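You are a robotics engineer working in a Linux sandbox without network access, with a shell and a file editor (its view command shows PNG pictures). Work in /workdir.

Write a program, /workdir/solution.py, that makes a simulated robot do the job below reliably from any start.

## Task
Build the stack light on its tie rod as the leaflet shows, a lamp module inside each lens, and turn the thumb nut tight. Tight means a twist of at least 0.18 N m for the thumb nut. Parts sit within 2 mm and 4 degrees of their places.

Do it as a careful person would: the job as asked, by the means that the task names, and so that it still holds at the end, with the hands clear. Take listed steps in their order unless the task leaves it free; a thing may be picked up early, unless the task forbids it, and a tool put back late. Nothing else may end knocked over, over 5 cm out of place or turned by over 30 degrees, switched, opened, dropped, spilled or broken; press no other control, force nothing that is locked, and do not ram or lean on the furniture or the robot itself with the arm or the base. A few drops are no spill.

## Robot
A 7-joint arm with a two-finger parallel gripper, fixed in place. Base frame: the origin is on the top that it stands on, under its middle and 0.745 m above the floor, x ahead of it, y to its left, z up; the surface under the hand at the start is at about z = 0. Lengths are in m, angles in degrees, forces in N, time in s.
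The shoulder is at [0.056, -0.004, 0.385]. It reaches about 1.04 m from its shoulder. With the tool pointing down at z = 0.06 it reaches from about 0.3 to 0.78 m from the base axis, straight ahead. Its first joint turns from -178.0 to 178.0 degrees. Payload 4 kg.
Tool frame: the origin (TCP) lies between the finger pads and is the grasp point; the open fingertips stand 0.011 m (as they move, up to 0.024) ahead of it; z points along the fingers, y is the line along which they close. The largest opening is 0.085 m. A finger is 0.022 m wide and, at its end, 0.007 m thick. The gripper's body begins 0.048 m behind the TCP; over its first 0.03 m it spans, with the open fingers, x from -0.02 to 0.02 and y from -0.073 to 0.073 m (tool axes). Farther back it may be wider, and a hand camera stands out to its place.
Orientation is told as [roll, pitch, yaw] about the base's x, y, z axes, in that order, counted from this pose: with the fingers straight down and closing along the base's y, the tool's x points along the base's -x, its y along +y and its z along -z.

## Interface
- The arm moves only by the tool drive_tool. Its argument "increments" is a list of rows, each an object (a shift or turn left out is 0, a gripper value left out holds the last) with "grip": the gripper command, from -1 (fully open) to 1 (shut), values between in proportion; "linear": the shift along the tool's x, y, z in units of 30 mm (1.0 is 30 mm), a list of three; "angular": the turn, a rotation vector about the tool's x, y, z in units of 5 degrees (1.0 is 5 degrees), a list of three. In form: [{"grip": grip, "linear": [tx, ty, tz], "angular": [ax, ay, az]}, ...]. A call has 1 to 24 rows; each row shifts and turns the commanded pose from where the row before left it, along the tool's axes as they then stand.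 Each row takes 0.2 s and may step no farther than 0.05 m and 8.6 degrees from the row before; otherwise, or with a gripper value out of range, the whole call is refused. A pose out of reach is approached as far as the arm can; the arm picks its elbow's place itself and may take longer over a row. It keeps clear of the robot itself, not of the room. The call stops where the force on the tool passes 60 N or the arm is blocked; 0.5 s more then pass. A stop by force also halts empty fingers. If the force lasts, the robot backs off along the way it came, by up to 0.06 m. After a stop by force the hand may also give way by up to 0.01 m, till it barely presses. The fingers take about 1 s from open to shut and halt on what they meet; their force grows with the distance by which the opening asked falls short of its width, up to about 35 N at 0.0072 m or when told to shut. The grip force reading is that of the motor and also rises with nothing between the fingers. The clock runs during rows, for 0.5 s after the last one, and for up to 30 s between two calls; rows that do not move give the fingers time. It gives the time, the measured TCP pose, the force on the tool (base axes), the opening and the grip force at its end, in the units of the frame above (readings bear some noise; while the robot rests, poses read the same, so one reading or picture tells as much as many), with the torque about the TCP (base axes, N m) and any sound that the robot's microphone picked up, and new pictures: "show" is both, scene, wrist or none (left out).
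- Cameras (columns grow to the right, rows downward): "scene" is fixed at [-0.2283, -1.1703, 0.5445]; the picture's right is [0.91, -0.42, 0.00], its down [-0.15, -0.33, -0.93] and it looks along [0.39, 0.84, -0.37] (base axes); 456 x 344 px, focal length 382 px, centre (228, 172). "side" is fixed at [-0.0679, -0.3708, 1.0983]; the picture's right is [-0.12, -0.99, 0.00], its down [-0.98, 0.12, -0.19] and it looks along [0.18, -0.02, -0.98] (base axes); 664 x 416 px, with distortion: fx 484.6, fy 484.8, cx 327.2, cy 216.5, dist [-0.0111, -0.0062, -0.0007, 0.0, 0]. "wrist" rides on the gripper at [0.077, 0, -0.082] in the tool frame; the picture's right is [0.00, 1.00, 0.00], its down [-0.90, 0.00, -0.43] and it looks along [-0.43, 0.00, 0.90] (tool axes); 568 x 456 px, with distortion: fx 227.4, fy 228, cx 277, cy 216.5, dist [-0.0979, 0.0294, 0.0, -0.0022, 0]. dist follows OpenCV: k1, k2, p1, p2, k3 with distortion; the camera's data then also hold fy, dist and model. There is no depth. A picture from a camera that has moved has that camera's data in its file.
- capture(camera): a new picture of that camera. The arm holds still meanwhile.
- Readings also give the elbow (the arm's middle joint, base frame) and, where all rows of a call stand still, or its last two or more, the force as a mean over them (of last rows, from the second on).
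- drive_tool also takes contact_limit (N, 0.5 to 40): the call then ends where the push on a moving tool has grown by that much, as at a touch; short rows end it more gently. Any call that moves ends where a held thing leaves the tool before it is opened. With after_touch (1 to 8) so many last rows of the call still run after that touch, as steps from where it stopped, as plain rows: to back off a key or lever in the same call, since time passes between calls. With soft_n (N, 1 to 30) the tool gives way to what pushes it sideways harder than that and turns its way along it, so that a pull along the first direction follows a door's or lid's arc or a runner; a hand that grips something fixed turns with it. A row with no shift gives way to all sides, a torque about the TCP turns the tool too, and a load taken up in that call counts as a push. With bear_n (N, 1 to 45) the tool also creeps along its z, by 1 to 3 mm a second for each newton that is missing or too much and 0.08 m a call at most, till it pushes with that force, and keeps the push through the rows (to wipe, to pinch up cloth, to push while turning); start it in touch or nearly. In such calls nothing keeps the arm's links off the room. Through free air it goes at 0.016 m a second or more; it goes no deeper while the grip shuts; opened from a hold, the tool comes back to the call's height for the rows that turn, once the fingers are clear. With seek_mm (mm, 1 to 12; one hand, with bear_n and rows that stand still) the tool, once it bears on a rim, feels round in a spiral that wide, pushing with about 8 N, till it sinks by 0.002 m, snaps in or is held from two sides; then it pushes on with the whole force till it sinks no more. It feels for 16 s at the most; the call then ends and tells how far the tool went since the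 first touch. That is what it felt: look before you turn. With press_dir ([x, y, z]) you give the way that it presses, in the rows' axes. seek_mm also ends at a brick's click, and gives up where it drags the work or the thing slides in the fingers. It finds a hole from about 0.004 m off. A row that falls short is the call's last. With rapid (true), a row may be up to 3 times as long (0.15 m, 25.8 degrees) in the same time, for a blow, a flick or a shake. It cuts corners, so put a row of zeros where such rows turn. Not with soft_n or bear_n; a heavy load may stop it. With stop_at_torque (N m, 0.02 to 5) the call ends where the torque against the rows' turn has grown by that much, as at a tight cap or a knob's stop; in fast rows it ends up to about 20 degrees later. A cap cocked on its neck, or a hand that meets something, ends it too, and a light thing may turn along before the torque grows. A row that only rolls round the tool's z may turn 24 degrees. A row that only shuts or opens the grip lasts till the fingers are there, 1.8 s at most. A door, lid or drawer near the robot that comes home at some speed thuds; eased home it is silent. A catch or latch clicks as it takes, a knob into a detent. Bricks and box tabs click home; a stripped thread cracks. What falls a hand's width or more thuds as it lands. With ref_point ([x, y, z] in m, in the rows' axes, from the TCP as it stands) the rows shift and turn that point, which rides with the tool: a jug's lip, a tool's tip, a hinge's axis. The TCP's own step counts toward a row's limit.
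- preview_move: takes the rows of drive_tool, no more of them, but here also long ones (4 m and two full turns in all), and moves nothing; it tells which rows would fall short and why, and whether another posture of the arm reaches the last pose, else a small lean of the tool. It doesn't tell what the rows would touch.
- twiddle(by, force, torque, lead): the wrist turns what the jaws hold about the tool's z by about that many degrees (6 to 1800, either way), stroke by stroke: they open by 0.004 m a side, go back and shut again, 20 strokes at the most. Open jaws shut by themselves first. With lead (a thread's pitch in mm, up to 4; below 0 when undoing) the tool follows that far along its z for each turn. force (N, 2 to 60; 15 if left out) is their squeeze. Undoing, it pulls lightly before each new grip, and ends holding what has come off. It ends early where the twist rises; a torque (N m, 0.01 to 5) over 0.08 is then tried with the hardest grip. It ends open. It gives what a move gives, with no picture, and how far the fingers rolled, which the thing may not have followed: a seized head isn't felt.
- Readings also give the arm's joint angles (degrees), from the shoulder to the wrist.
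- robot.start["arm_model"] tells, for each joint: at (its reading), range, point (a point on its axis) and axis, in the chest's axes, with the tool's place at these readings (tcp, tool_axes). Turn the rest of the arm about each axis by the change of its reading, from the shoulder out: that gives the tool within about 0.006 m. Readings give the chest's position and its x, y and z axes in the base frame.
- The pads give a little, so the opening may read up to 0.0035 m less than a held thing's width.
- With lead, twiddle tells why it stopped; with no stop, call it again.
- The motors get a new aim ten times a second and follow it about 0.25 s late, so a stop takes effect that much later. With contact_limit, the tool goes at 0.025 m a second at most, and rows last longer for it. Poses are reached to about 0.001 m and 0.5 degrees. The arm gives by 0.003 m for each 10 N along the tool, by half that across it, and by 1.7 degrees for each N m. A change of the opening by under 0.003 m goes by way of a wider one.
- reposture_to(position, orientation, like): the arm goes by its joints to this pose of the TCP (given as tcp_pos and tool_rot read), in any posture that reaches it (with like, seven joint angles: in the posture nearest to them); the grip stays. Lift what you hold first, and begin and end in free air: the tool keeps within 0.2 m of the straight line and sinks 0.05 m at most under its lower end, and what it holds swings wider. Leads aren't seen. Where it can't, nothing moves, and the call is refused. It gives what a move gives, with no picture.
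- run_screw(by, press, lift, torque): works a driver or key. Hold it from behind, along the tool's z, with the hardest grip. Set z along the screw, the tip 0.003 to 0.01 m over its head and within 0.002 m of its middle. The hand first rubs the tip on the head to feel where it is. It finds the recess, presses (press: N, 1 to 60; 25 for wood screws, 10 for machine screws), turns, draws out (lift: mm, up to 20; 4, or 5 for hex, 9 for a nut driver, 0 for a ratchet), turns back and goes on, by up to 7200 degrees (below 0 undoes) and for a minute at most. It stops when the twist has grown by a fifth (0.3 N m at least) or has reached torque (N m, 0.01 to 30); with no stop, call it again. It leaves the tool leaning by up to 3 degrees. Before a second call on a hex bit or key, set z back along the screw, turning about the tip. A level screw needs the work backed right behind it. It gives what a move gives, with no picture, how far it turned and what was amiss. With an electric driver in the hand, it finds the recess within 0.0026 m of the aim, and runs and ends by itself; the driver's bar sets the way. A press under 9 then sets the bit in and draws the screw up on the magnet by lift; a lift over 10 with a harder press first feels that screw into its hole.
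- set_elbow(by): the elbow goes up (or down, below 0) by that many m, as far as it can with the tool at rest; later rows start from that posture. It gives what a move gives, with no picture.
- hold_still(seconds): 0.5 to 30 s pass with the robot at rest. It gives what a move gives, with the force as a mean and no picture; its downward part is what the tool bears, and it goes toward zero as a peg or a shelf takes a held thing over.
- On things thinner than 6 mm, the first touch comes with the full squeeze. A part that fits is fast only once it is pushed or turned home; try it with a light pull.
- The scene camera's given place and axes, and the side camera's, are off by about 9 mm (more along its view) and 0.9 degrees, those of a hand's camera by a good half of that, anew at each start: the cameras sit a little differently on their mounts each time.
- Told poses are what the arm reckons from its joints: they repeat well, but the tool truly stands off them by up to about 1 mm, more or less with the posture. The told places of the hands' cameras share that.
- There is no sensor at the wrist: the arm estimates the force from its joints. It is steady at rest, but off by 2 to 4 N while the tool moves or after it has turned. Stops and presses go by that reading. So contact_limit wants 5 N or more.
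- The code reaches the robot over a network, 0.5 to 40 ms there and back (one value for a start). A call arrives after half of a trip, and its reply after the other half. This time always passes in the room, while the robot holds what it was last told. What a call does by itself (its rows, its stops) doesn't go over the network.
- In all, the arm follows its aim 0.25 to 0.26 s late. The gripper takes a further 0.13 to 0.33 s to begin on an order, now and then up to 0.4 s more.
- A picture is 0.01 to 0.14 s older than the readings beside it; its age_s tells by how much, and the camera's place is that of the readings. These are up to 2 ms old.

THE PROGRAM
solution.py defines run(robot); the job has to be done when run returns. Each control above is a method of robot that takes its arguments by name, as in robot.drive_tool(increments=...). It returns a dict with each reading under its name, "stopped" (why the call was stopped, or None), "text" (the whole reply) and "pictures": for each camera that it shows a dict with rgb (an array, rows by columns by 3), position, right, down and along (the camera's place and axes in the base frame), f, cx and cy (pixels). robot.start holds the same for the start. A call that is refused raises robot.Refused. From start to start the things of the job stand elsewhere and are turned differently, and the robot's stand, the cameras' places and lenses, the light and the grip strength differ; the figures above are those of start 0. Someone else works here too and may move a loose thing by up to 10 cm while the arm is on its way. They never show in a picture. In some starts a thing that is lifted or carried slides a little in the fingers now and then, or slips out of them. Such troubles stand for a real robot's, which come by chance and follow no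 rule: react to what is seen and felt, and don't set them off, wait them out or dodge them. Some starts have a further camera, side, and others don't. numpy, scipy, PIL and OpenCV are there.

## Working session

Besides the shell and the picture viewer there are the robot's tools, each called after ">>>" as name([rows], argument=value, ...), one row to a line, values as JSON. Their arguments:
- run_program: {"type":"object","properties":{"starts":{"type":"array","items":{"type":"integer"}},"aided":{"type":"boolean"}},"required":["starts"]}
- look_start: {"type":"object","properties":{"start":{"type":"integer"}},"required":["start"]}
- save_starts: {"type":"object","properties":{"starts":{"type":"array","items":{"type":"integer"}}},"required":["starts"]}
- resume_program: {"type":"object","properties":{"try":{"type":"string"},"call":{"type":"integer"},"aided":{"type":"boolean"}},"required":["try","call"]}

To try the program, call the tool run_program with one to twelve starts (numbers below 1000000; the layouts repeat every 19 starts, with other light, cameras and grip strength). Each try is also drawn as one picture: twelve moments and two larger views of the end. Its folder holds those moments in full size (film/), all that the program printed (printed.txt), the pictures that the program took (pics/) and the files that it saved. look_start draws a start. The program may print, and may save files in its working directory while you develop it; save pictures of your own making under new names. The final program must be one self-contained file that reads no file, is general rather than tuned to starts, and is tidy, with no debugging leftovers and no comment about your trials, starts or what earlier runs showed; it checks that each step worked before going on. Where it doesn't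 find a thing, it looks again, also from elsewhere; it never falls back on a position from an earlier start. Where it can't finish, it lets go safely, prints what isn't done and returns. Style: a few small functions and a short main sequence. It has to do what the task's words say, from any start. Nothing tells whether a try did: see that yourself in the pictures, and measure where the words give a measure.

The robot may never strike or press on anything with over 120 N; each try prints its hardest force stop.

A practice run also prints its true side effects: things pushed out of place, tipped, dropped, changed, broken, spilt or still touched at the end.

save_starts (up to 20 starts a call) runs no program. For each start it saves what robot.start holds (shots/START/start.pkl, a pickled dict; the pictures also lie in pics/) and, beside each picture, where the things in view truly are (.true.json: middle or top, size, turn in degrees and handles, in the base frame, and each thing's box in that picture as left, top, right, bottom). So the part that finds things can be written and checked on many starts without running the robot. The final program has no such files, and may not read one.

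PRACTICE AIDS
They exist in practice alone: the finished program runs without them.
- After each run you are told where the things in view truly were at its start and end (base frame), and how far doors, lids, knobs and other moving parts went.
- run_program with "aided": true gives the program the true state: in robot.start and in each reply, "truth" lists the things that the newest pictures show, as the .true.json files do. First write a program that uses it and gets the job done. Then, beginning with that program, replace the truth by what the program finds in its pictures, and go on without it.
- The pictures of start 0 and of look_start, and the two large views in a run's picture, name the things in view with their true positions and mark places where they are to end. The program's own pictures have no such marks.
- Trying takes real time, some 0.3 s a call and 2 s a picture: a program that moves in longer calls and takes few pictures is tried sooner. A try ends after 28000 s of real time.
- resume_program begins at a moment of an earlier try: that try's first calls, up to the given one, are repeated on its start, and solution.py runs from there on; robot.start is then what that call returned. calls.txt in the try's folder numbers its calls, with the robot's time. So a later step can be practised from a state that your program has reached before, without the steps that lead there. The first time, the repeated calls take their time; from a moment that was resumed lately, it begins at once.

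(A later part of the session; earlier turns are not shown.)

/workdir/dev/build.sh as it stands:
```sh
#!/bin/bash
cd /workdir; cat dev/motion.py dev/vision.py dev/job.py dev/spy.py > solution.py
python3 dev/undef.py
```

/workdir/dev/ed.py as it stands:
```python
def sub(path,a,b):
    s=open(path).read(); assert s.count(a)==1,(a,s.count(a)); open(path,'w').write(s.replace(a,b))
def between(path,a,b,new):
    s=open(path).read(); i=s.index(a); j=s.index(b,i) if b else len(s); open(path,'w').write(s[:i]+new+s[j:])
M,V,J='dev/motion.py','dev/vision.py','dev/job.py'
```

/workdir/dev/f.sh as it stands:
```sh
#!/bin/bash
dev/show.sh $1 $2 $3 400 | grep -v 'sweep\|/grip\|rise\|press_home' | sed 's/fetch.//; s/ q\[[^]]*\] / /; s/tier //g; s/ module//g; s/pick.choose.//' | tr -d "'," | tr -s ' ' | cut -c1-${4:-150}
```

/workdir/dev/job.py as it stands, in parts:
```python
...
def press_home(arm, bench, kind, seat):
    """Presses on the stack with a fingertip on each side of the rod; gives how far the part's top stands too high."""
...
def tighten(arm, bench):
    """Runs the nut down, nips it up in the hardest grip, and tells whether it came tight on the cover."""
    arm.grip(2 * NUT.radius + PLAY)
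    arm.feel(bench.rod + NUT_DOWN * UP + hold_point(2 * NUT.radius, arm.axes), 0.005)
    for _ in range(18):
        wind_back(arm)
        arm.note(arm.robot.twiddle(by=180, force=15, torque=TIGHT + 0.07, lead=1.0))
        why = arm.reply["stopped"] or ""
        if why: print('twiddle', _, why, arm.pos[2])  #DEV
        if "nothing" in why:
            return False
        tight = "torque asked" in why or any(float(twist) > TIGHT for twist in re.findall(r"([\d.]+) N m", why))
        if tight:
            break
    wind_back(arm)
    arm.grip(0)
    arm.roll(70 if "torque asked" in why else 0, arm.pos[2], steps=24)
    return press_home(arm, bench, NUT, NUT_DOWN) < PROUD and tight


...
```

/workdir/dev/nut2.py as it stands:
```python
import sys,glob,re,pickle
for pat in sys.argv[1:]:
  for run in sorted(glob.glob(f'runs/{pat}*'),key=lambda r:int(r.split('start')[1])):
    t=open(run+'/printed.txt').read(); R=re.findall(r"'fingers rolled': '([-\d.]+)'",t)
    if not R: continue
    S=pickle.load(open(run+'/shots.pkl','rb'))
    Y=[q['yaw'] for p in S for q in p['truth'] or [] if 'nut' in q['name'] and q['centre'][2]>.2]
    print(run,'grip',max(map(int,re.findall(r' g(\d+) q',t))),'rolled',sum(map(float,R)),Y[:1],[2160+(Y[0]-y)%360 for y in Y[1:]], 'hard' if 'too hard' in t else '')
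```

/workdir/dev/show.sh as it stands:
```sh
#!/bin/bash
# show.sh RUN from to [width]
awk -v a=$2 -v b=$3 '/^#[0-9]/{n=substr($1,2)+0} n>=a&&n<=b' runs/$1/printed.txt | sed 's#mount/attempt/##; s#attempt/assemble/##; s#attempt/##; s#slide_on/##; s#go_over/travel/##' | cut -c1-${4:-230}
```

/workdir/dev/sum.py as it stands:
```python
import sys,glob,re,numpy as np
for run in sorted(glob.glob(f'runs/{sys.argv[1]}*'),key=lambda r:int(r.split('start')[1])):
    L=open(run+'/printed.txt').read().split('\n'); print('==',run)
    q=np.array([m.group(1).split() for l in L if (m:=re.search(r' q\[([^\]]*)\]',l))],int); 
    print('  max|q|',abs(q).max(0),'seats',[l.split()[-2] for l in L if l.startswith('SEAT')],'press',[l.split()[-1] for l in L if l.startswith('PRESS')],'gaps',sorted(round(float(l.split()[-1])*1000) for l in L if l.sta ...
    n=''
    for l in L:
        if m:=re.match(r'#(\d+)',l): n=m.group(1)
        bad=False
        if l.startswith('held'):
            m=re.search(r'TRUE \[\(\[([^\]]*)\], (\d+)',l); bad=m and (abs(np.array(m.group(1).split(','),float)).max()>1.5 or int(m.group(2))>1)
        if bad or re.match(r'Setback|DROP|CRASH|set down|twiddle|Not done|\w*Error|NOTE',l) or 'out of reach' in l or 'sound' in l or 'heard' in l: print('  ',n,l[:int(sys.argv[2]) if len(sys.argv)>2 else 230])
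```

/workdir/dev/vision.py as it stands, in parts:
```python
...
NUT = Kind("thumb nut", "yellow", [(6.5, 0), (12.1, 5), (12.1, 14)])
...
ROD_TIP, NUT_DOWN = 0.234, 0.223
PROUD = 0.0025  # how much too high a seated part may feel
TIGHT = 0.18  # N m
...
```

>>> run_program(starts=[17,38,39,42,45,46,53,55,56,58,64,74], aided=true)

```text
start 17: the program ran to its end; ended at 962 s after 486 calls; force stops 0; side effects: none; picture: runs/039_start17/film.png
truly, at the start (base frame, m): lamp module middle [0.133, 0.623, 0.011], turned 123.0 degrees; white lens middle [0.217, 0.577, 0.016], turned 39.0 degrees; tier spacer middle [0.096, 0.468, 0.009], turned -161.0 degrees; lamp module middle [0.384, 0.324, 0.011], turned 177.0 degrees; green lens middle [0.193, 0.351, 0.016], turned 177.0 degrees; tier spacer middle [0.056, 0.309, 0.009], turned 161.0 degrees; lamp module middle [0.417, 0.708, 0.011], turned 33.0 degrees; yellow lens middle [0.263, 0.329, 0.016], turned -73.0 degrees; tier spacer middle [0.395, 0.476, 0.009], turned -91.0 degrees; lamp module middle [0.342, 0.621, 0.011], turned 123.0 degrees; red lens middle [0.401, 0.158, 0.016], turned -123.0 degrees; top cover middle [0.283, 0.787, 0.009], turned 150.0 degrees; thumb nut middle [0.28, 0.631, 0.007], turned -177.0 degrees
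truly, at the end (base frame, m): lamp module middle [0.246, 0.465, 0.195], turned 61.0 degrees; white lens middle [0.246, 0.465, 0.076], turned 10.0 degrees; tier spacer middle [0.245, 0.464, 0.175], turned 81.0 degrees; lamp module middle [0.246, 0.465, 0.155], turned 99.0 degrees; green lens middle [0.245, 0.465, 0.116], turned -136.0 degrees; tier spacer middle [0.246, 0.465, 0.136], turned -123.0 degrees; lamp module middle [0.245, 0.465, 0.116], turned 32.0 degrees; yellow lens middle [0.246, 0.464, 0.155], turned -43.0 degrees; tier spacer middle [0.245, 0.465, 0.096], turned -41.0 degrees; lamp module middle [0.247, 0.465, 0.076], turned 134.0 degrees; red lens middle [0.246, 0.465, 0.195], turned -87.0 degrees; top cover middle [0.246, 0.464, 0.214], turned 119.0 degrees; thumb nut middle [0.246, 0.465, 0.23], turned 5.0 degrees; stack light leaflet middle [0.56, 0.504, 0.133], turned -93.0 degrees

start 38: the program ran to its end; ended at 1103 s after 597 calls; force stops 0; side effects: none; picture: runs/039_start38/film.png
truly, at the start (base frame, m): lamp module middle [0.245, -0.262, 0.011], turned 162.0 degrees; white lens middle [0.049, -0.464, 0.016], turned -137.0 degrees; tier spacer middle [0.338, -0.234, 0.009], turned -89.0 degrees; lamp module middle [0.076, -0.341, 0.011], turned -153.0 degrees; green lens middle [0.339, -0.61, 0.016], turned -151.0 degrees; tier spacer middle [0.134, -0.196, 0.009], turned -140.0 degrees; lamp module middle [0.077, -0.264, 0.011], turned -140.0 degrees; yellow lens middle [0.166, -0.685, 0.016], turned 16.0 degrees; tier spacer middle [0.277, -0.449, 0.009], turned 136.0 degrees; lamp module middle [0.284, -0.329, 0.011], turned -23.0 degrees; red lens middle [0.136, -0.501, 0.016], turned 39.0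 degrees; top cover middle [0.226, -0.584, 0.009], turned -79.0 degrees; thumb nut middle [0.148, -0.444, 0.007], turned 84.0 degrees
truly, at the end (base frame, m): lamp module middle [0.196, -0.386, 0.116], turned 163.0 degrees; white lens middle [0.196, -0.385, 0.076], turned 168.0 degrees; tier spacer middle [0.196, -0.385, 0.136], turned 71.0 degrees; lamp module middle [0.196, -0.385, 0.195], turned -12.0 degrees; green lens middle [0.196, -0.385, 0.116], turned 124.0 degrees; tier spacer middle [0.196, -0.385, 0.096], turned -96.0 degrees; lamp module middle [0.196, -0.385, 0.155], turned -101.0 degrees; yellow lens middle [0.196, -0.385, 0.155], turned -30.0 degrees; tier spacer middle [0.196, -0.385, 0.175], turned -27.0 degrees; lamp module middle [0.195, -0.385, 0.076], turned -33.0 degrees; red lens middle [0.195, -0.385, 0.195], turned -20.0 degrees; top cover middle [0.195, -0.385, 0.215], turned -155.0 degrees; thumb nut middle [0.196, -0.385, 0.23], turned -14.0 degrees; stack light leaflet middle [0.515, -0.385, 0.133], turned -90.0 degrees

start 39: the program ran to its end; ended at 1009 s after 514 calls; force stops 0; side effects: none; picture: runs/039_start39/film.png
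truly, at the start (base frame, m): lamp module middle [0.247, 0.779, 0.011], turned -110.0 degrees; white lens middle [0.032, 0.407, 0.016], turned -135.0 degrees; tier spacer middle [0.228, 0.639, 0.009], turned -134.0 degrees; lamp module middle [0.387, 0.518, 0.011], turned -142.0 degrees; green lens middle [0.363, 0.307, 0.016], turned 64.0 degrees; tier spacer middle [0.249, 0.344, 0.009], turned -109.0 degrees; lamp module middle [0.243, 0.549, 0.011], turned -150.0 degrees; yellow lens middle [0.11, 0.481, 0.016], turned -77.0 degrees; tier spacer middle [0.205, 0.174, 0.009], turned 153.0 degrees; lamp module middle [0.34, 0.384, 0.011], turned -132.0 degrees; red lens middle [0.138, 0.318, 0.016], turned 46.0 degrees; top cover middle [0.402, 0.631, 0.009], turned -99.0 degrees; thumb nut middle [0.408, 0.195, 0.007], turned -147.0 degrees
truly, at the end (base frame, m): lamp module middle [0.246, 0.465, 0.155], turned -126.0 degrees; white lens middle [0.245, 0.466, 0.076], turned 67.0 degrees; tier spacer middle [0.246, 0.466, 0.096], turned -164.0 degrees; lamp module middle [0.246, 0.466, 0.076], turned -107.0 degrees; green lens middle [0.246, 0.466, 0.116], turned 83.0 degrees; tier spacer middle [0.245, 0.466, 0.136], turned -80.0 degrees; lamp module middle [0.246, 0.465, 0.116], turned -120.0 degrees; yellow lens middle [0.246, 0.465, 0.155], turned 176.0 degrees; tier spacer middle [0.246, 0.466, 0.175], turned -13.0 degrees; lamp module middle [0.246, 0.466, 0.195], turned 145.0 degrees; red lens middle [0.246, 0.466, 0.195], turned 108.0 degrees; top cover middle [0.246, 0.466, 0.215], turned -88.0 degrees; thumb nut middle [0.246, 0.465, 0.23], turned 157.0 degrees; stack light leaflet middle [0.573, 0.414, 0.133], turned -87.0 degrees

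start 42: the program ran to its end; ended at 962 s after 493 calls; force stops 0; side effects: none; picture: runs/039_start42/film.png
truly, at the start (base frame, m): lamp module middle [0.311, 0.608, 0.011], turned -104.0 degrees; white lens middle [0.283, 0.213, 0.016], turned 19.0 degrees; tier spacer middle [0.268, 0.508, 0.009], turned -125.0 degrees; lamp module middle [0.326, 0.352, 0.011], turned -75.0 degrees; green lens middle [0.357, 0.032, 0.016], turned -84.0 degrees; tier spacer middle [0.177, 0.106, 0.009], turned 117.0 degrees; lamp module middle [0.33, 0.677, 0.011], turned 12.0 degrees; yellow lens middle [0.079, 0.518, 0.016], turned -159.0 degrees; tier spacer middle [0.36, 0.269, 0.009], turned 93.0 degrees; lamp module middle [0.395, 0.501, 0.011], turned 149.0 degrees; red lens middle [0.172, 0.452, 0.016], turned 175.0 degrees; top cover middle [0.195, 0.263, 0.009], turned 24.0 degrees; thumb nut middle [0.379, 0.394, 0.007], turned 143.0 degrees
truly, at the end (base frame, m): lamp module middle [0.246, 0.364, 0.116], turned -103.0 degrees; white lens middle [0.246, 0.365, 0.076], turned 29.0 degrees; tier spacer middle [0.246, 0.365, 0.096], turned -110.0 degrees; lamp module middle [0.246, 0.364, 0.195], turned 165.0 degrees; green lens middle [0.246, 0.365, 0.116], turned -8.0 degrees; tier spacer middle [0.246, 0.364, 0.175], turned -64.0 degrees; lamp module middle [0.246, 0.364, 0.155], turned -9.0 degrees; yellow lens middle [0.247, 0.364, 0.155], turned 2.0 degrees; tier spacer middle [0.247, 0.365, 0.136], turned 156.0 degrees; lamp module middle [0.246, 0.364, 0.076], turned 169.0 degrees; red lens middle [0.246, 0.364, 0.195], turned -162.0 degrees; top cover middle [0.246, 0.364, 0.215], turned 41.0 degrees; thumb nut middle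 [0.246, 0.365, 0.23], turned -23.0 degrees; stack light leaflet middle [0.576, 0.369, 0.133], turned -90.0 degrees

start 45: the program ran to its end; ended at 1185 s after 629 calls; force stops 0; side effects: none; picture: runs/039_start45/film.png
truly, at the start (base frame, m): lamp module middle [0.206, 0.302, 0.011], turned -63.0 degrees; white lens middle [0.395, 0.554, 0.016], turned 122.0 degrees; tier spacer middle [0.054, 0.375, 0.009], turned -36.0 degrees; lamp module middle [0.411, 0.21, 0.011], turned -21.0 degrees; green lens middle [0.448, 0.658, 0.016], turned -164.0 degrees; tier spacer middle [0.173, 0.377, 0.009], turned -30.0 degrees; lamp module middle [0.112, 0.244, 0.011], turned -26.0 degrees; yellow lens middle [0.367, 0.328, 0.016], turned 8.0 degrees; tier spacer middle [0.554, 0.538, 0.009], turned -97.0 degrees; lamp module middle [0.275, 0.563, 0.011], turned -73.0 degrees; red lens middle [0.346, 0.625, 0.016], turned 24.0 degrees; top cover middle [0.192, 0.554, 0.009], turned -112.0 degrees; thumb nut middle [0.475, 0.517, 0.007], turned 166.0 degrees
truly, at the end (base frame, m): lamp module middle [0.275, 0.411, 0.155], turned 144.0 degrees; white lens middle [0.275, 0.411, 0.076], turned 52.0 degrees; tier spacer middle [0.275, 0.411, 0.136], turned -156.0 degrees; lamp module middle [0.275, 0.41, 0.076], turned 98.0 degrees; green lens middle [0.275, 0.411, 0.116], turned 131.0 degrees; tier spacer middle [0.275, 0.411, 0.175], turned -134.0 degrees; lamp module middle [0.275, 0.411, 0.195], turned 97.0 degrees; yellow lens middle [0.275, 0.411, 0.155], turned -60.0 degrees; tier spacer middle [0.275, 0.411, 0.096], turned -68.0 degrees; lamp module middle [0.275, 0.411, 0.116], turned 166.0 degrees; red lens middle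 [0.275, 0.41, 0.195], turned -65.0 degrees; top cover middle [0.275, 0.41, 0.215], turned -176.0 degrees; thumb nut middle [0.275, 0.411, 0.23], turned 36.0 degrees; stack light leaflet middle [0.039, 0.61, 0.133], turned 46.0 degrees

start 46: the program ran to its end; ended at 1219 s after 654 calls; force stops 0; side effects: none; picture: runs/039_start46/film.png
truly, at the start (base frame, m): lamp module middle [0.418, 0.262, 0.011], turned 42.0 degrees; white lens middle [0.459, -0.042, 0.016], turned 109.0 degrees; tier spacer middle [0.454, 0.146, 0.009], turned -5.0 degrees; lamp module middle [0.044, 0.381, 0.011], turned -82.0 degrees; green lens middle [0.633, 0.295, 0.016], turned 89.0 degrees; tier spacer middle [0.641, 0.192, 0.009], turned 9.0 degrees; lamp module middle [0.331, 0.386, 0.011], turned -85.0 degrees; yellow lens middle [0.304, 0.059, 0.016], turned 139.0 degrees; tier spacer middle [0.553, 0.265, 0.009], turned -72.0 degrees; lamp module middle [0.154, 0.242, 0.011], turned -147.0 degrees; red lens middle [0.52, 0.352, 0.016], turned 35.0 degrees; top cover middle [0.142, 0.347, 0.009], turned -148.0 degrees; thumb nut middle [0.335, 0.3, 0.007], turned -173.0 degrees
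truly, at the end (base frame, m): lamp module middle [0.335, 0.195, 0.195], turned -97.0 degrees; white lens middle [0.335, 0.196, 0.076], turned 179.0 degrees; tier spacer middle [0.336, 0.196, 0.175], turned -163.0 degrees; lamp module middle [0.336, 0.196, 0.116], turned 86.0 degrees; green lens middle [0.335, 0.196, 0.116], turned 24.0 degrees; tier spacer middle [0.336, 0.196, 0.096], turned -35.0 degrees; lamp module middle [0.336, 0.195, 0.076], turned 125.0 degrees; yellow lens middle [0.336, 0.196, 0.155], turned -89.0 degrees; tier spacer middle [0.336, 0.195, 0.136], turned -142.0 degrees; lamp module middle [0.334, 0.196, 0.155], turned -103.0 degrees; red lens middle [0.335, 0.196, 0.195], turned 0.0 degrees; top cover middle [0.335, 0.196, 0.215], turned 12.0 degrees; thumb nut middle [0.335, 0.196, 0.23], turned 29.0 degrees; stack light leaflet middle [0.353, 0.527, 0.133], turned -1.0 degrees

start 53: the program ran to its end; ended at 979 s after 505 calls; force stops 0; side effects: none; picture: runs/039_start53/film.png
truly, at the start (base frame, m): lamp module middle [0.678, 0.092, 0.011], turned -136.0 degrees; white lens middle [0.462, 0.1, 0.016], turned -40.0 degrees; tier spacer middle [0.443, 0.299, 0.009], turned -13.0 degrees; lamp module middle [0.559, 0.305, 0.011], turned -86.0 degrees; green lens middle [0.725, -0.001, 0.016], turned 79.0 degrees; tier spacer middle [0.805, 0.262, 0.009], turned 154.0 degrees; lamp module middle [0.294, 0.286, 0.011], turned -5.0 degrees; yellow lens middle [0.588, 0.171, 0.016], turned 74.0 degrees; tier spacer middle [0.536, 0.371, 0.009], turned 158.0 degrees; lamp module middle [0.68, 0.146, 0.011], turned 65.0 degrees; red lens middle [0.557, 0.064, 0.016], turned 159.0 degrees; top cover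 middle [0.37, 0.074, 0.009], turned 105.0 degrees; thumb nut middle [0.638, 0.275, 0.007], turned 10.0 degrees
truly, at the end (base frame, m): lamp module middle [0.486, 0.195, 0.155], turned -81.0 degrees; white lens middle [0.485, 0.196, 0.076], turned -31.0 degrees; tier spacer middle [0.486, 0.196, 0.096], turned -38.0 degrees; lamp module middle [0.486, 0.196, 0.116], turned -100.0 degrees; green lens middle [0.486, 0.196, 0.116], turned 125.0 degrees; tier spacer middle [0.486, 0.196, 0.136], turned 144.0 degrees; lamp module middle [0.486, 0.196, 0.076], turned 15.0 degrees; yellow lens middle [0.486, 0.196, 0.155], turned -74.0 degrees; tier spacer middle [0.486, 0.196, 0.175], turned 102.0 degrees; lamp module middle [0.486, 0.196, 0.195], turned 18.0 degrees; red lens middle [0.485, 0.196, 0.195], turned 150.0 degrees; top cover middle [0.485, 0.196, 0.215], turned 126.0 degrees; thumb nut middle [0.485, 0.196, 0.23], turned -116.0 degrees; stack light leaflet middle [0.49, 0.523, 0.133], turned 2.0 degrees

start 55: the program ran to its end; ended at 951 s after 485 calls; force stops 0; side effects: none; picture: runs/039_start55/film.png
truly, at the start (base frame, m): lamp module middle [0.133, 0.623, 0.011], turned 123.0 degrees; white lens middle [0.217, 0.577, 0.016], turned 39.0 degrees; tier spacer middle [0.097, 0.467, 0.009], turned -162.0 degrees; lamp module middle [0.384, 0.323, 0.011], turned 177.0 degrees; green lens middle [0.194, 0.351, 0.016], turned 177.0 degrees; tier spacer middle [0.056, 0.309, 0.009], turned 161.0 degrees; lamp module middle [0.417, 0.708, 0.011], turned 33.0 degrees; yellow lens middle [0.263, 0.329, 0.016], turned -73.0 degrees; tier spacer middle [0.395, 0.476, 0.009], turned -91.0 degrees; lamp module middle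 [0.342, 0.621, 0.011], turned 123.0 degrees; red lens middle [0.401, 0.158, 0.016], turned -123.0 degrees; top cover middle [0.284, 0.787, 0.009], turned 150.0 degrees; thumb nut middle [0.28, 0.631, 0.007], turned -177.0 degrees
truly, at the end (base frame, m): lamp module middle [0.246, 0.465, 0.195], turned 62.0 degrees; white lens middle [0.246, 0.465, 0.076], turned 10.0 degrees; tier spacer middle [0.246, 0.465, 0.175], turned 82.0 degrees; lamp module middle [0.246, 0.465, 0.155], turned 100.0 degrees; green lens middle [0.246, 0.465, 0.116], turned -135.0 degrees; tier spacer middle [0.247, 0.465, 0.136], turned -122.0 degrees; lamp module middle [0.246, 0.465, 0.116], turned 32.0 degrees; yellow lens middle [0.247, 0.465, 0.155], turned -48.0 degrees; tier spacer middle [0.246, 0.465, 0.096], turned -41.0 degrees; lamp module middle [0.246, 0.465, 0.076], turned 133.0 degrees; red lens middle [0.246, 0.465, 0.195], turned -92.0 degrees; top cover middle [0.246, 0.465, 0.214], turned 121.0 degrees; thumb nut middle [0.246, 0.465, 0.23], turned 8.0 degrees; stack light leaflet middle [0.56, 0.504, 0.133], turned -93.0 degrees

start 56: the program ran to its end; ended at 933 s after 454 calls; force stops 0; side effects: none; picture: runs/039_start56/film.png
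truly, at the start (base frame, m): lamp module middle [0.305, -0.199, 0.011], turned -43.0 degrees; white lens middle [0.14, -0.682, 0.016], turned 31.0 degrees; tier spacer middle [0.259, -0.312, 0.009], turned -112.0 degrees; lamp module middle [0.104, -0.286, 0.011], turned 161.0 degrees; green lens middle [0.032, -0.477, 0.016], turned 4.0 degrees; tier spacer middle [0.36, -0.465, 0.009], turned -84.0 degrees; lamp module middle [0.408, -0.37, 0.011], turned -150.0 degrees; yellow lens middle [0.147, -0.361, 0.016], turned 11.0 degrees; tier spacer middle [0.325, -0.581, 0.009], turned 50.0 degrees; lamp module middle [0.065, -0.404, 0.011], turned 0.0 degrees; red lens middle [0.415, -0.592, 0.016], turned -152.0 degrees; top cover middle [0.113, -0.46, 0.009], turned -80.0 degrees; thumb nut middle [0.173, -0.505, 0.007], turned 76.0 degrees; stack light leaflet middle [0.573, -0.421, 0.133], turned -92.0 degrees
truly, at the end (base frame, m): lamp module middle [0.246, -0.435, 0.116], turned -52.0 degrees; white lens middle [0.246, -0.435, 0.076], turned 61.0 degrees; tier spacer middle [0.246, -0.435, 0.096], turned -112.0 degrees; lamp module middle [0.246, -0.436, 0.155], turned -164.0 degrees; green lens middle [0.246, -0.435, 0.116], turned 30.0 degrees; tier spacer middle [0.246, -0.436, 0.136], turned -98.0 degrees; lamp module middle [0.246, -0.436, 0.076], turned 170.0 degrees; yellow lens middle [0.246, -0.435, 0.155], turned 29.0 degrees; tier spacer middle [0.246, -0.436, 0.175], turned 37.0 degrees; lamp module middle [0.246, -0.435, 0.195], turned 21.0 degrees; red lens middle [0.246, -0.435, 0.195], turned 101.0 degrees; top cover middle [0.246, -0.435, 0.215], turned -83.0 degrees; thumb nut middle [0.246, -0.435, 0.23], turned -27.0 degrees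; stack light leaflet middle [0.573, -0.421, 0.133], turned -92.0 degrees

start 58: the program ran to its end; ended at 1019 s after 536 calls; force stops 0; side effects: none; picture: runs/039_start58/film.png
truly, at the start (base frame, m): lamp module middle [0.247, 0.779, 0.011], turned -110.0 degrees; white lens middle [0.032, 0.407, 0.016], turned -135.0 degrees; tier spacer middle [0.228, 0.639, 0.009], turned -134.0 degrees; lamp module middle [0.387, 0.518, 0.011], turned -142.0 degrees; green lens middle [0.363, 0.307, 0.016], turned 64.0 degrees; tier spacer middle [0.249, 0.344, 0.009], turned -109.0 degrees; lamp module middle [0.243, 0.549, 0.011], turned -150.0 degrees; yellow lens middle [0.11, 0.481, 0.016], turned -77.0 degrees; tier spacer middle [0.205, 0.174, 0.009], turned 153.0 degrees; lamp module middle [0.34, 0.384, 0.011], turned -132.0 degrees; red lens middle [0.138, 0.318, 0.016], turned 46.0 degrees; top cover middle [0.402, 0.631, 0.009], turned -99.0 degrees; thumb nut middle [0.408, 0.195, 0.007], turned -147.0 degrees
truly, at the end (base frame, m): lamp module middle [0.246, 0.466, 0.155], turned -126.0 degrees; white lens middle [0.246, 0.466, 0.076], turned 70.0 degrees; tier spacer middle [0.246, 0.466, 0.096], turned -163.0 degrees; lamp module middle [0.247, 0.465, 0.076], turned -106.0 degrees; green lens middle [0.246, 0.466, 0.116], turned 84.0 degrees; tier spacer middle [0.246, 0.466, 0.136], turned -79.0 degrees; lamp module middle [0.246, 0.466, 0.116], turned -120.0 degrees; yellow lens middle [0.246, 0.466, 0.155], turned 177.0 degrees; tier spacer middle [0.246, 0.466, 0.175], turned -10.0 degrees; lamp module middle [0.246, 0.466, 0.195], turned 145.0 degrees; red lens middle [0.247, 0.466, 0.195], turned 107.0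 degrees; top cover middle [0.246, 0.466, 0.215], turned -88.0 degrees; thumb nut middle [0.246, 0.465, 0.23], turned -173.0 degrees; stack light leaflet middle [0.573, 0.414, 0.133], turned -87.0 degrees

start 64: the program ran to its end; ended at 1141 s after 597 calls; force stops 0; side effects: none; picture: runs/039_start64/film.png
truly, at the start (base frame, m): lamp module middle [0.206, 0.302, 0.011], turned -63.0 degrees; white lens middle [0.395, 0.554, 0.016], turned 122.0 degrees; tier spacer middle [0.054, 0.375, 0.009], turned -36.0 degrees; lamp module middle [0.411, 0.21, 0.011], turned -21.0 degrees; green lens middle [0.448, 0.658, 0.016], turned -164.0 degrees; tier spacer middle [0.173, 0.377, 0.009], turned -30.0 degrees; lamp module middle [0.112, 0.244, 0.011], turned -26.0 degrees; yellow lens middle [0.367, 0.328, 0.016], turned 8.0 degrees; tier spacer middle [0.555, 0.537, 0.009], turned -97.0 degrees; lamp module middle [0.275, 0.563, 0.011], turned -73.0 degrees; red lens middle [0.346, 0.625, 0.016], turned 24.0 degrees; top cover middle [0.192, 0.554, 0.009], turned -112.0 degrees; thumb nut middle [0.475, 0.517, 0.007], turned 166.0 degrees
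truly, at the end (base frame, m): lamp module middle [0.275, 0.411, 0.155], turned 142.0 degrees; white lens middle [0.275, 0.411, 0.076], turned 52.0 degrees; tier spacer middle [0.275, 0.41, 0.136], turned -147.0 degrees; lamp module middle [0.276, 0.41, 0.076], turned 98.0 degrees; green lens middle [0.275, 0.411, 0.116], turned 124.0 degrees; tier spacer middle [0.276, 0.411, 0.175], turned -133.0 degrees; lamp module middle [0.275, 0.41, 0.195], turned 95.0 degrees; yellow lens middle [0.276, 0.41, 0.155], turned -60.0 degrees; tier spacer middle [0.275, 0.411, 0.096], turned -67.0 degrees; lamp module middle [0.275, 0.411, 0.116], turned 154.0 degrees; red lens middle [0.276, 0.41, 0.195], turned -64.0 degrees; top cover middle [0.276, 0.41, 0.215], turned 102.0 degrees; thumb nut middle [0.275, 0.411, 0.23], turned 30.0 degrees; stack light leaflet middle [0.039, 0.61, 0.133], turned 46.0 degrees

start 74: the program ran to its end; ended at 951 s after 488 calls; force stops 0; side effects: none; picture: runs/039_start74/film.png
truly, at the start (base frame, m): lamp module middle [0.133, 0.623, 0.011], turned 123.0 degrees; white lens middle [0.217, 0.577, 0.016], turned 39.0 degrees; tier spacer middle [0.097, 0.467, 0.009], turned -162.0 degrees; lamp module middle [0.384, 0.323, 0.011], turned 177.0 degrees; green lens middle [0.194, 0.351, 0.016], turned 177.0 degrees; tier spacer middle [0.056, 0.309, 0.009], turned 161.0 degrees; lamp module middle [0.417, 0.708, 0.011], turned 33.0 degrees; yellow lens middle [0.263, 0.329, 0.016], turned -73.0 degrees; tier spacer middle [0.395, 0.476, 0.009], turned -91.0 degrees; lamp module middle [0.342, 0.621, 0.011], turned 123.0 degrees; red lens middle [0.401, 0.158, 0.016], turned -123.0 degrees; top cover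 middle [0.284, 0.787, 0.009], turned 150.0 degrees; thumb nut middle [0.28, 0.631, 0.007], turned -177.0 degrees
truly, at the end (base frame, m): lamp module middle [0.246, 0.465, 0.195], turned 61.0 degrees; white lens middle [0.246, 0.465, 0.076], turned 10.0 degrees; tier spacer middle [0.247, 0.465, 0.175], turned 81.0 degrees; lamp module middle [0.247, 0.465, 0.155], turned 99.0 degrees; green lens middle [0.247, 0.465, 0.116], turned -135.0 degrees; tier spacer middle [0.247, 0.465, 0.136], turned -117.0 degrees; lamp module middle [0.247, 0.465, 0.116], turned 32.0 degrees; yellow lens middle [0.247, 0.465, 0.155], turned -48.0 degrees; tier spacer middle [0.247, 0.465, 0.096], turned -41.0 degrees; lamp module middle [0.247, 0.465, 0.076], turned 134.0 degrees; red lens middle [0.247, 0.465, 0.195], turned -87.0 degrees; top cover middle [0.247, 0.465, 0.214], turned 119.0 degrees; thumb nut middle [0.246, 0.465, 0.23], turned 7.0 degrees; stack light leaflet middle [0.56, 0.504, 0.133], turned -93.0 degrees
```

```bash
cd /workdir && cp solution.py old/solution_039.py; python3 dev/sum.py 039 150 | grep -v "held " | sed "s/seats.*gaps/gaps/"; python3 dev/nut2.py 039; grep -c "robot's body" runs/039*/printed.txt | grep -v ":0"; grep -h "Setback" runs/039*/printed.txt | sort | uniq -c
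```

```text
== runs/039_start17
  max|q| [103  91  44 138 175 106 132] gaps [6, 6, 7, 8] refused 2
   470 twiddle 12 the twist at the wrist rose to the torque asked for 0.2497
== runs/039_start38
  max|q| [122  80  55 138 175 111 129] gaps [0, 4, 4, 4] refused 0
   495 set down thumb nut [ 0.316 -0.332  0.   ] 0.9 0.011758675187560073
   583 twiddle 11 the twist at the wrist rose to the torque asked for 0.2496
== runs/039_start39
  max|q| [103  92  51 137 161 100 132] gaps [3, 4, 7, 7] refused 2
   498 twiddle 11 the twist at the wrist rose to the torque asked for 0.2491
== runs/039_start42
  max|q| [ 99  91  56 138 160 110 134] gaps [1, 2, 4, 7] refused 3
   476 twiddle 11 the twist at the wrist rose to the torque asked for 0.2484
== runs/039_start45
  max|q| [ 92  81  52 138 175 106 132] gaps [-38, -29, -4, 1] refused 18
   461 #461 attempt/assemble/attempt/slide_on/go_over/travel/sweep t824.6 p[190.6 584.2 300.6] F[2.4 -1.8 0.4] o38.9 g0 q[55 44 2 84 121 -66 -60] STOP {'hear
   478 Setback: the top cover is not in its place
   597 twiddle 11 the twist at the wrist rose to the torque asked for 0.2493
== runs/039_start46
  max|q| [104  75  74 138 175 100 140] gaps [-5, -5, -4, -1] refused 0
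   640 twiddle 11 the twist at the wrist rose to the torque asked for 0.2489
== runs/039_start53
  max|q| [ 85  87  72 138 140 107 130] gaps [-1, -1, 5, 6] refused 4
   487 twiddle 12 the twist at the wrist rose to the torque asked for 0.2495
== runs/039_start55
  max|q| [103  91  57 137 174 106 132] gaps [6, 6, 7, 7] refused 0
   471 twiddle 12 the twist at the wrist rose to the torque asked for 0.2502
== runs/039_start56
  max|q| [118  77  45 138 130  83 128] gaps [7, 8, 9, 11] refused 0
   440 twiddle 14 the twist at the wrist rose to the torque asked for 0.2492
== runs/039_start58
  max|q| [103  91  57 138 162 100 132] gaps [3, 4, 7, 7] refused 1
   435 Setback: the fingers missed the thumb nut
   446 Setback: the thumb nut is not in its place
   521 twiddle 11 the twist at the wrist rose to the torque asked for 0.2489
== runs/039_start64
  max|q| [ 93  81  52 137 175 106 132] gaps [-37, -27, 3, 4] refused 15
   568 twiddle 11 the twist at the wrist rose to the torque asked for 0.2492
== runs/039_start74
  max|q| [103  91  57 138 175 107 132] gaps [6, 6, 7, 8] refused 2
   472 twiddle 12 the twist at the wrist rose to the torque asked for 0.2492
runs/039_start17 grip 44 rolled 2162.0 [-180.0] [] 
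runs/039_start38 grip 42 rolled 2108.0 [130.0] [] 
runs/039_start39 grip 31 rolled 2132.0 [-74.0] [] 
runs/039_start42 grip 26 rolled 2132.0 [126.0] [] 
runs/039_start45 grip 34 rolled 2108.0 [179.0] [] 
runs/039_start46 grip 31 rolled 2132.0 [169.0] [] 
runs/039_start53 grip 23 rolled 2162.0 [10.0] [] 
runs/039_start55 grip 25 rolled 2162.0 [-179.0] [] 
runs/039_start56 grip 22 rolled 2521.0 [109.0] [] 
runs/039_start58 grip 26 rolled 2092.0 [-47.0] [] 
runs/039_start64 grip 44 rolled 2131.0 [178.0] [] 
runs/039_start74 grip 34 rolled 2162.0 [-179.0] [] 
runs/039_start17/printed.txt:1
      1 Setback: the arm was held up on its way
      1 Setback: the fingers missed the thumb nut
      1 Setback: the thumb nut is not in its place
      1 Setback: the top cover is not in its place
```

```bash
cd /workdir && grep "tighten t" runs/039_start56/printed.txt | tail -6 | cut -c1-200; dev/f.sh 039_start58 418 462 | cut -c1-150; dev/show.sh 039_start58 434 435 200
```

```text
#425 attempt/assemble/tighten t828.8 p[246.2 -434.4 248.4] F[-1.4 -2.3 -2.4] o38.4 g0 q[-50 33 26 96 -17 56 -75]  {'fingers rolled': '180.0', 'strokes': '2'} T[0.05, -0.02, 0.16]
#428 attempt/assemble/tighten t842.6 p[245.5 -434.4 249.4] F[-2.4 -1.4 -3.5] o38.4 g0 q[-50 33 26 95 -16 56 -76]  {'fingers rolled': '180.0', 'strokes': '2'} T[-0.14, -0.21, 0.16]
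#431 attempt/assemble/tighten t858.6 p[245.9 -434.5 248.9] F[-1.2 -1.4 -1.6] o38.4 g0 q[-46 34 32 96 -21 56 -71]  {'fingers rolled': '180.0', 'strokes': '2'} T[0.01, -0.12, 0.15]
#434 attempt/assemble/tighten t873.6 p[245.6 -434.8 248.6] F[-1.9 -2.6 -1.1] o38.4 g0 q[-47 34 31 96 -19 56 -72]  {'fingers rolled': '180.0', 'strokes': '2'} T[0.11, -0.12, 0.2]
#437 attempt/assemble/tighten t889.6 p[245.5 -435.0 249.1] F[-2.4 -0.6 -1.8] o38.4 g0 q[-46 34 33 96 -21 57 -71]  {'fingers rolled': '180.0', 'strokes': '2'} T[-0.25, -0.25, 0.14]
#440 attempt/assemble/tighten t906.2 p[246.4 -434.4 249.2] F[0.9 -0.7 -0.1] o38.4 g0 q[-93 39 -43 94 30 60 59] STOP {'fingers rolled': '1.0', 'strokes': '2'} T[0.17, 0.14, 0.16]
#427 pick/view PIC 48 
plan thumb nut [407.7 195.9 0. ] [0. 0. 1.] 0 0.008330628695477623
#431 pick/line t729.9 p[407.9 196.1 80.9] F[-3.9 -2.1 1.2] o38.0 g0 
#432 pick/view PIC 49 
close thumb nut [407.1 200.8 0. ] 0.82 -0.15
#433 pick/line t730.8 p[407.1 200.3 74.4] F[-3.4 -1.8 2.7] o38.0 g0 
#434 pick/feel/line t733.3 p[407.1 200.5 26.3] F[2.6 0.6 -0.4] o38.0 g0 
Setback: the fingers missed the thumb nut
#439 empty_hand/view PIC 50 
PRESS thumb nut -9.5
Setback: the thumb nut is not in its place
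plan thumb nut [401.9 254.5 0. ] [0. 0. 1.] 0 0.007209698607558654
#451 pick/view PIC 51 
plan thumb nut [402.3 254.6 0. ] [0. 0. 1.] 0 0.007218688829631188
#455 pick/line t768.2 p[402.6 254.7 81.0] F[1.5 -0.5 1.7] o38.5 g0 
#456 pick/view PIC 52 
close thumb nut [402.1 254.5 0. ] 0.53 -0.23
#457 pick/line t769.0 p[402.3 254.5 74.5] F[0.4 -1.1 0.6] o38.5 g0 
#458 pick/feel/line t771.6 p[402.0 254.2 26.3] F[-0.7 -0.6 -0.8] o38.5 g0 
#434 fetch/pick/feel/line t733.3 p[407.1 200.5 26.3] F[2.6 0.6 -0.4] o38.0 g0 q[30 52 0 115 2 13 28]   
#435 fetch/pick/grip t734.6 p[407.0 200.4 26.2] F[2.5 0.4 -0.4] o16.1 g0 q[30 52 0 115 2 13 28]   
Setback: the fingers missed the thumb nut
```

```bash
cd /workdir && python3 - <<'E'
exec(open('dev/ed.py').read())
sub(J,"force=15, torque","force=35, torque")
sub(J,'''"""Runs the nut down, nips it up in the hardest grip, and tells whether it came tight on the cover."""''','''"""Turns the nut until the twist is high enough, nips it up, and tells whether it is down on the cover."""''')
sub(J,'''    return press_home(arm, bench, NUT, NUT_DOWN) < PROUD and tight
''','''    down = press_home(arm, bench, NUT, NUT_DOWN) < PROUD
    if down and not tight:
        print(f"Not confirmed: the thumb nut is down, but the pads slipped before the twist read {TIGHT} N m")
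    return down
''')
E
dev/build.sh; python3 -c "import solution"
```

```text
unused set()
```

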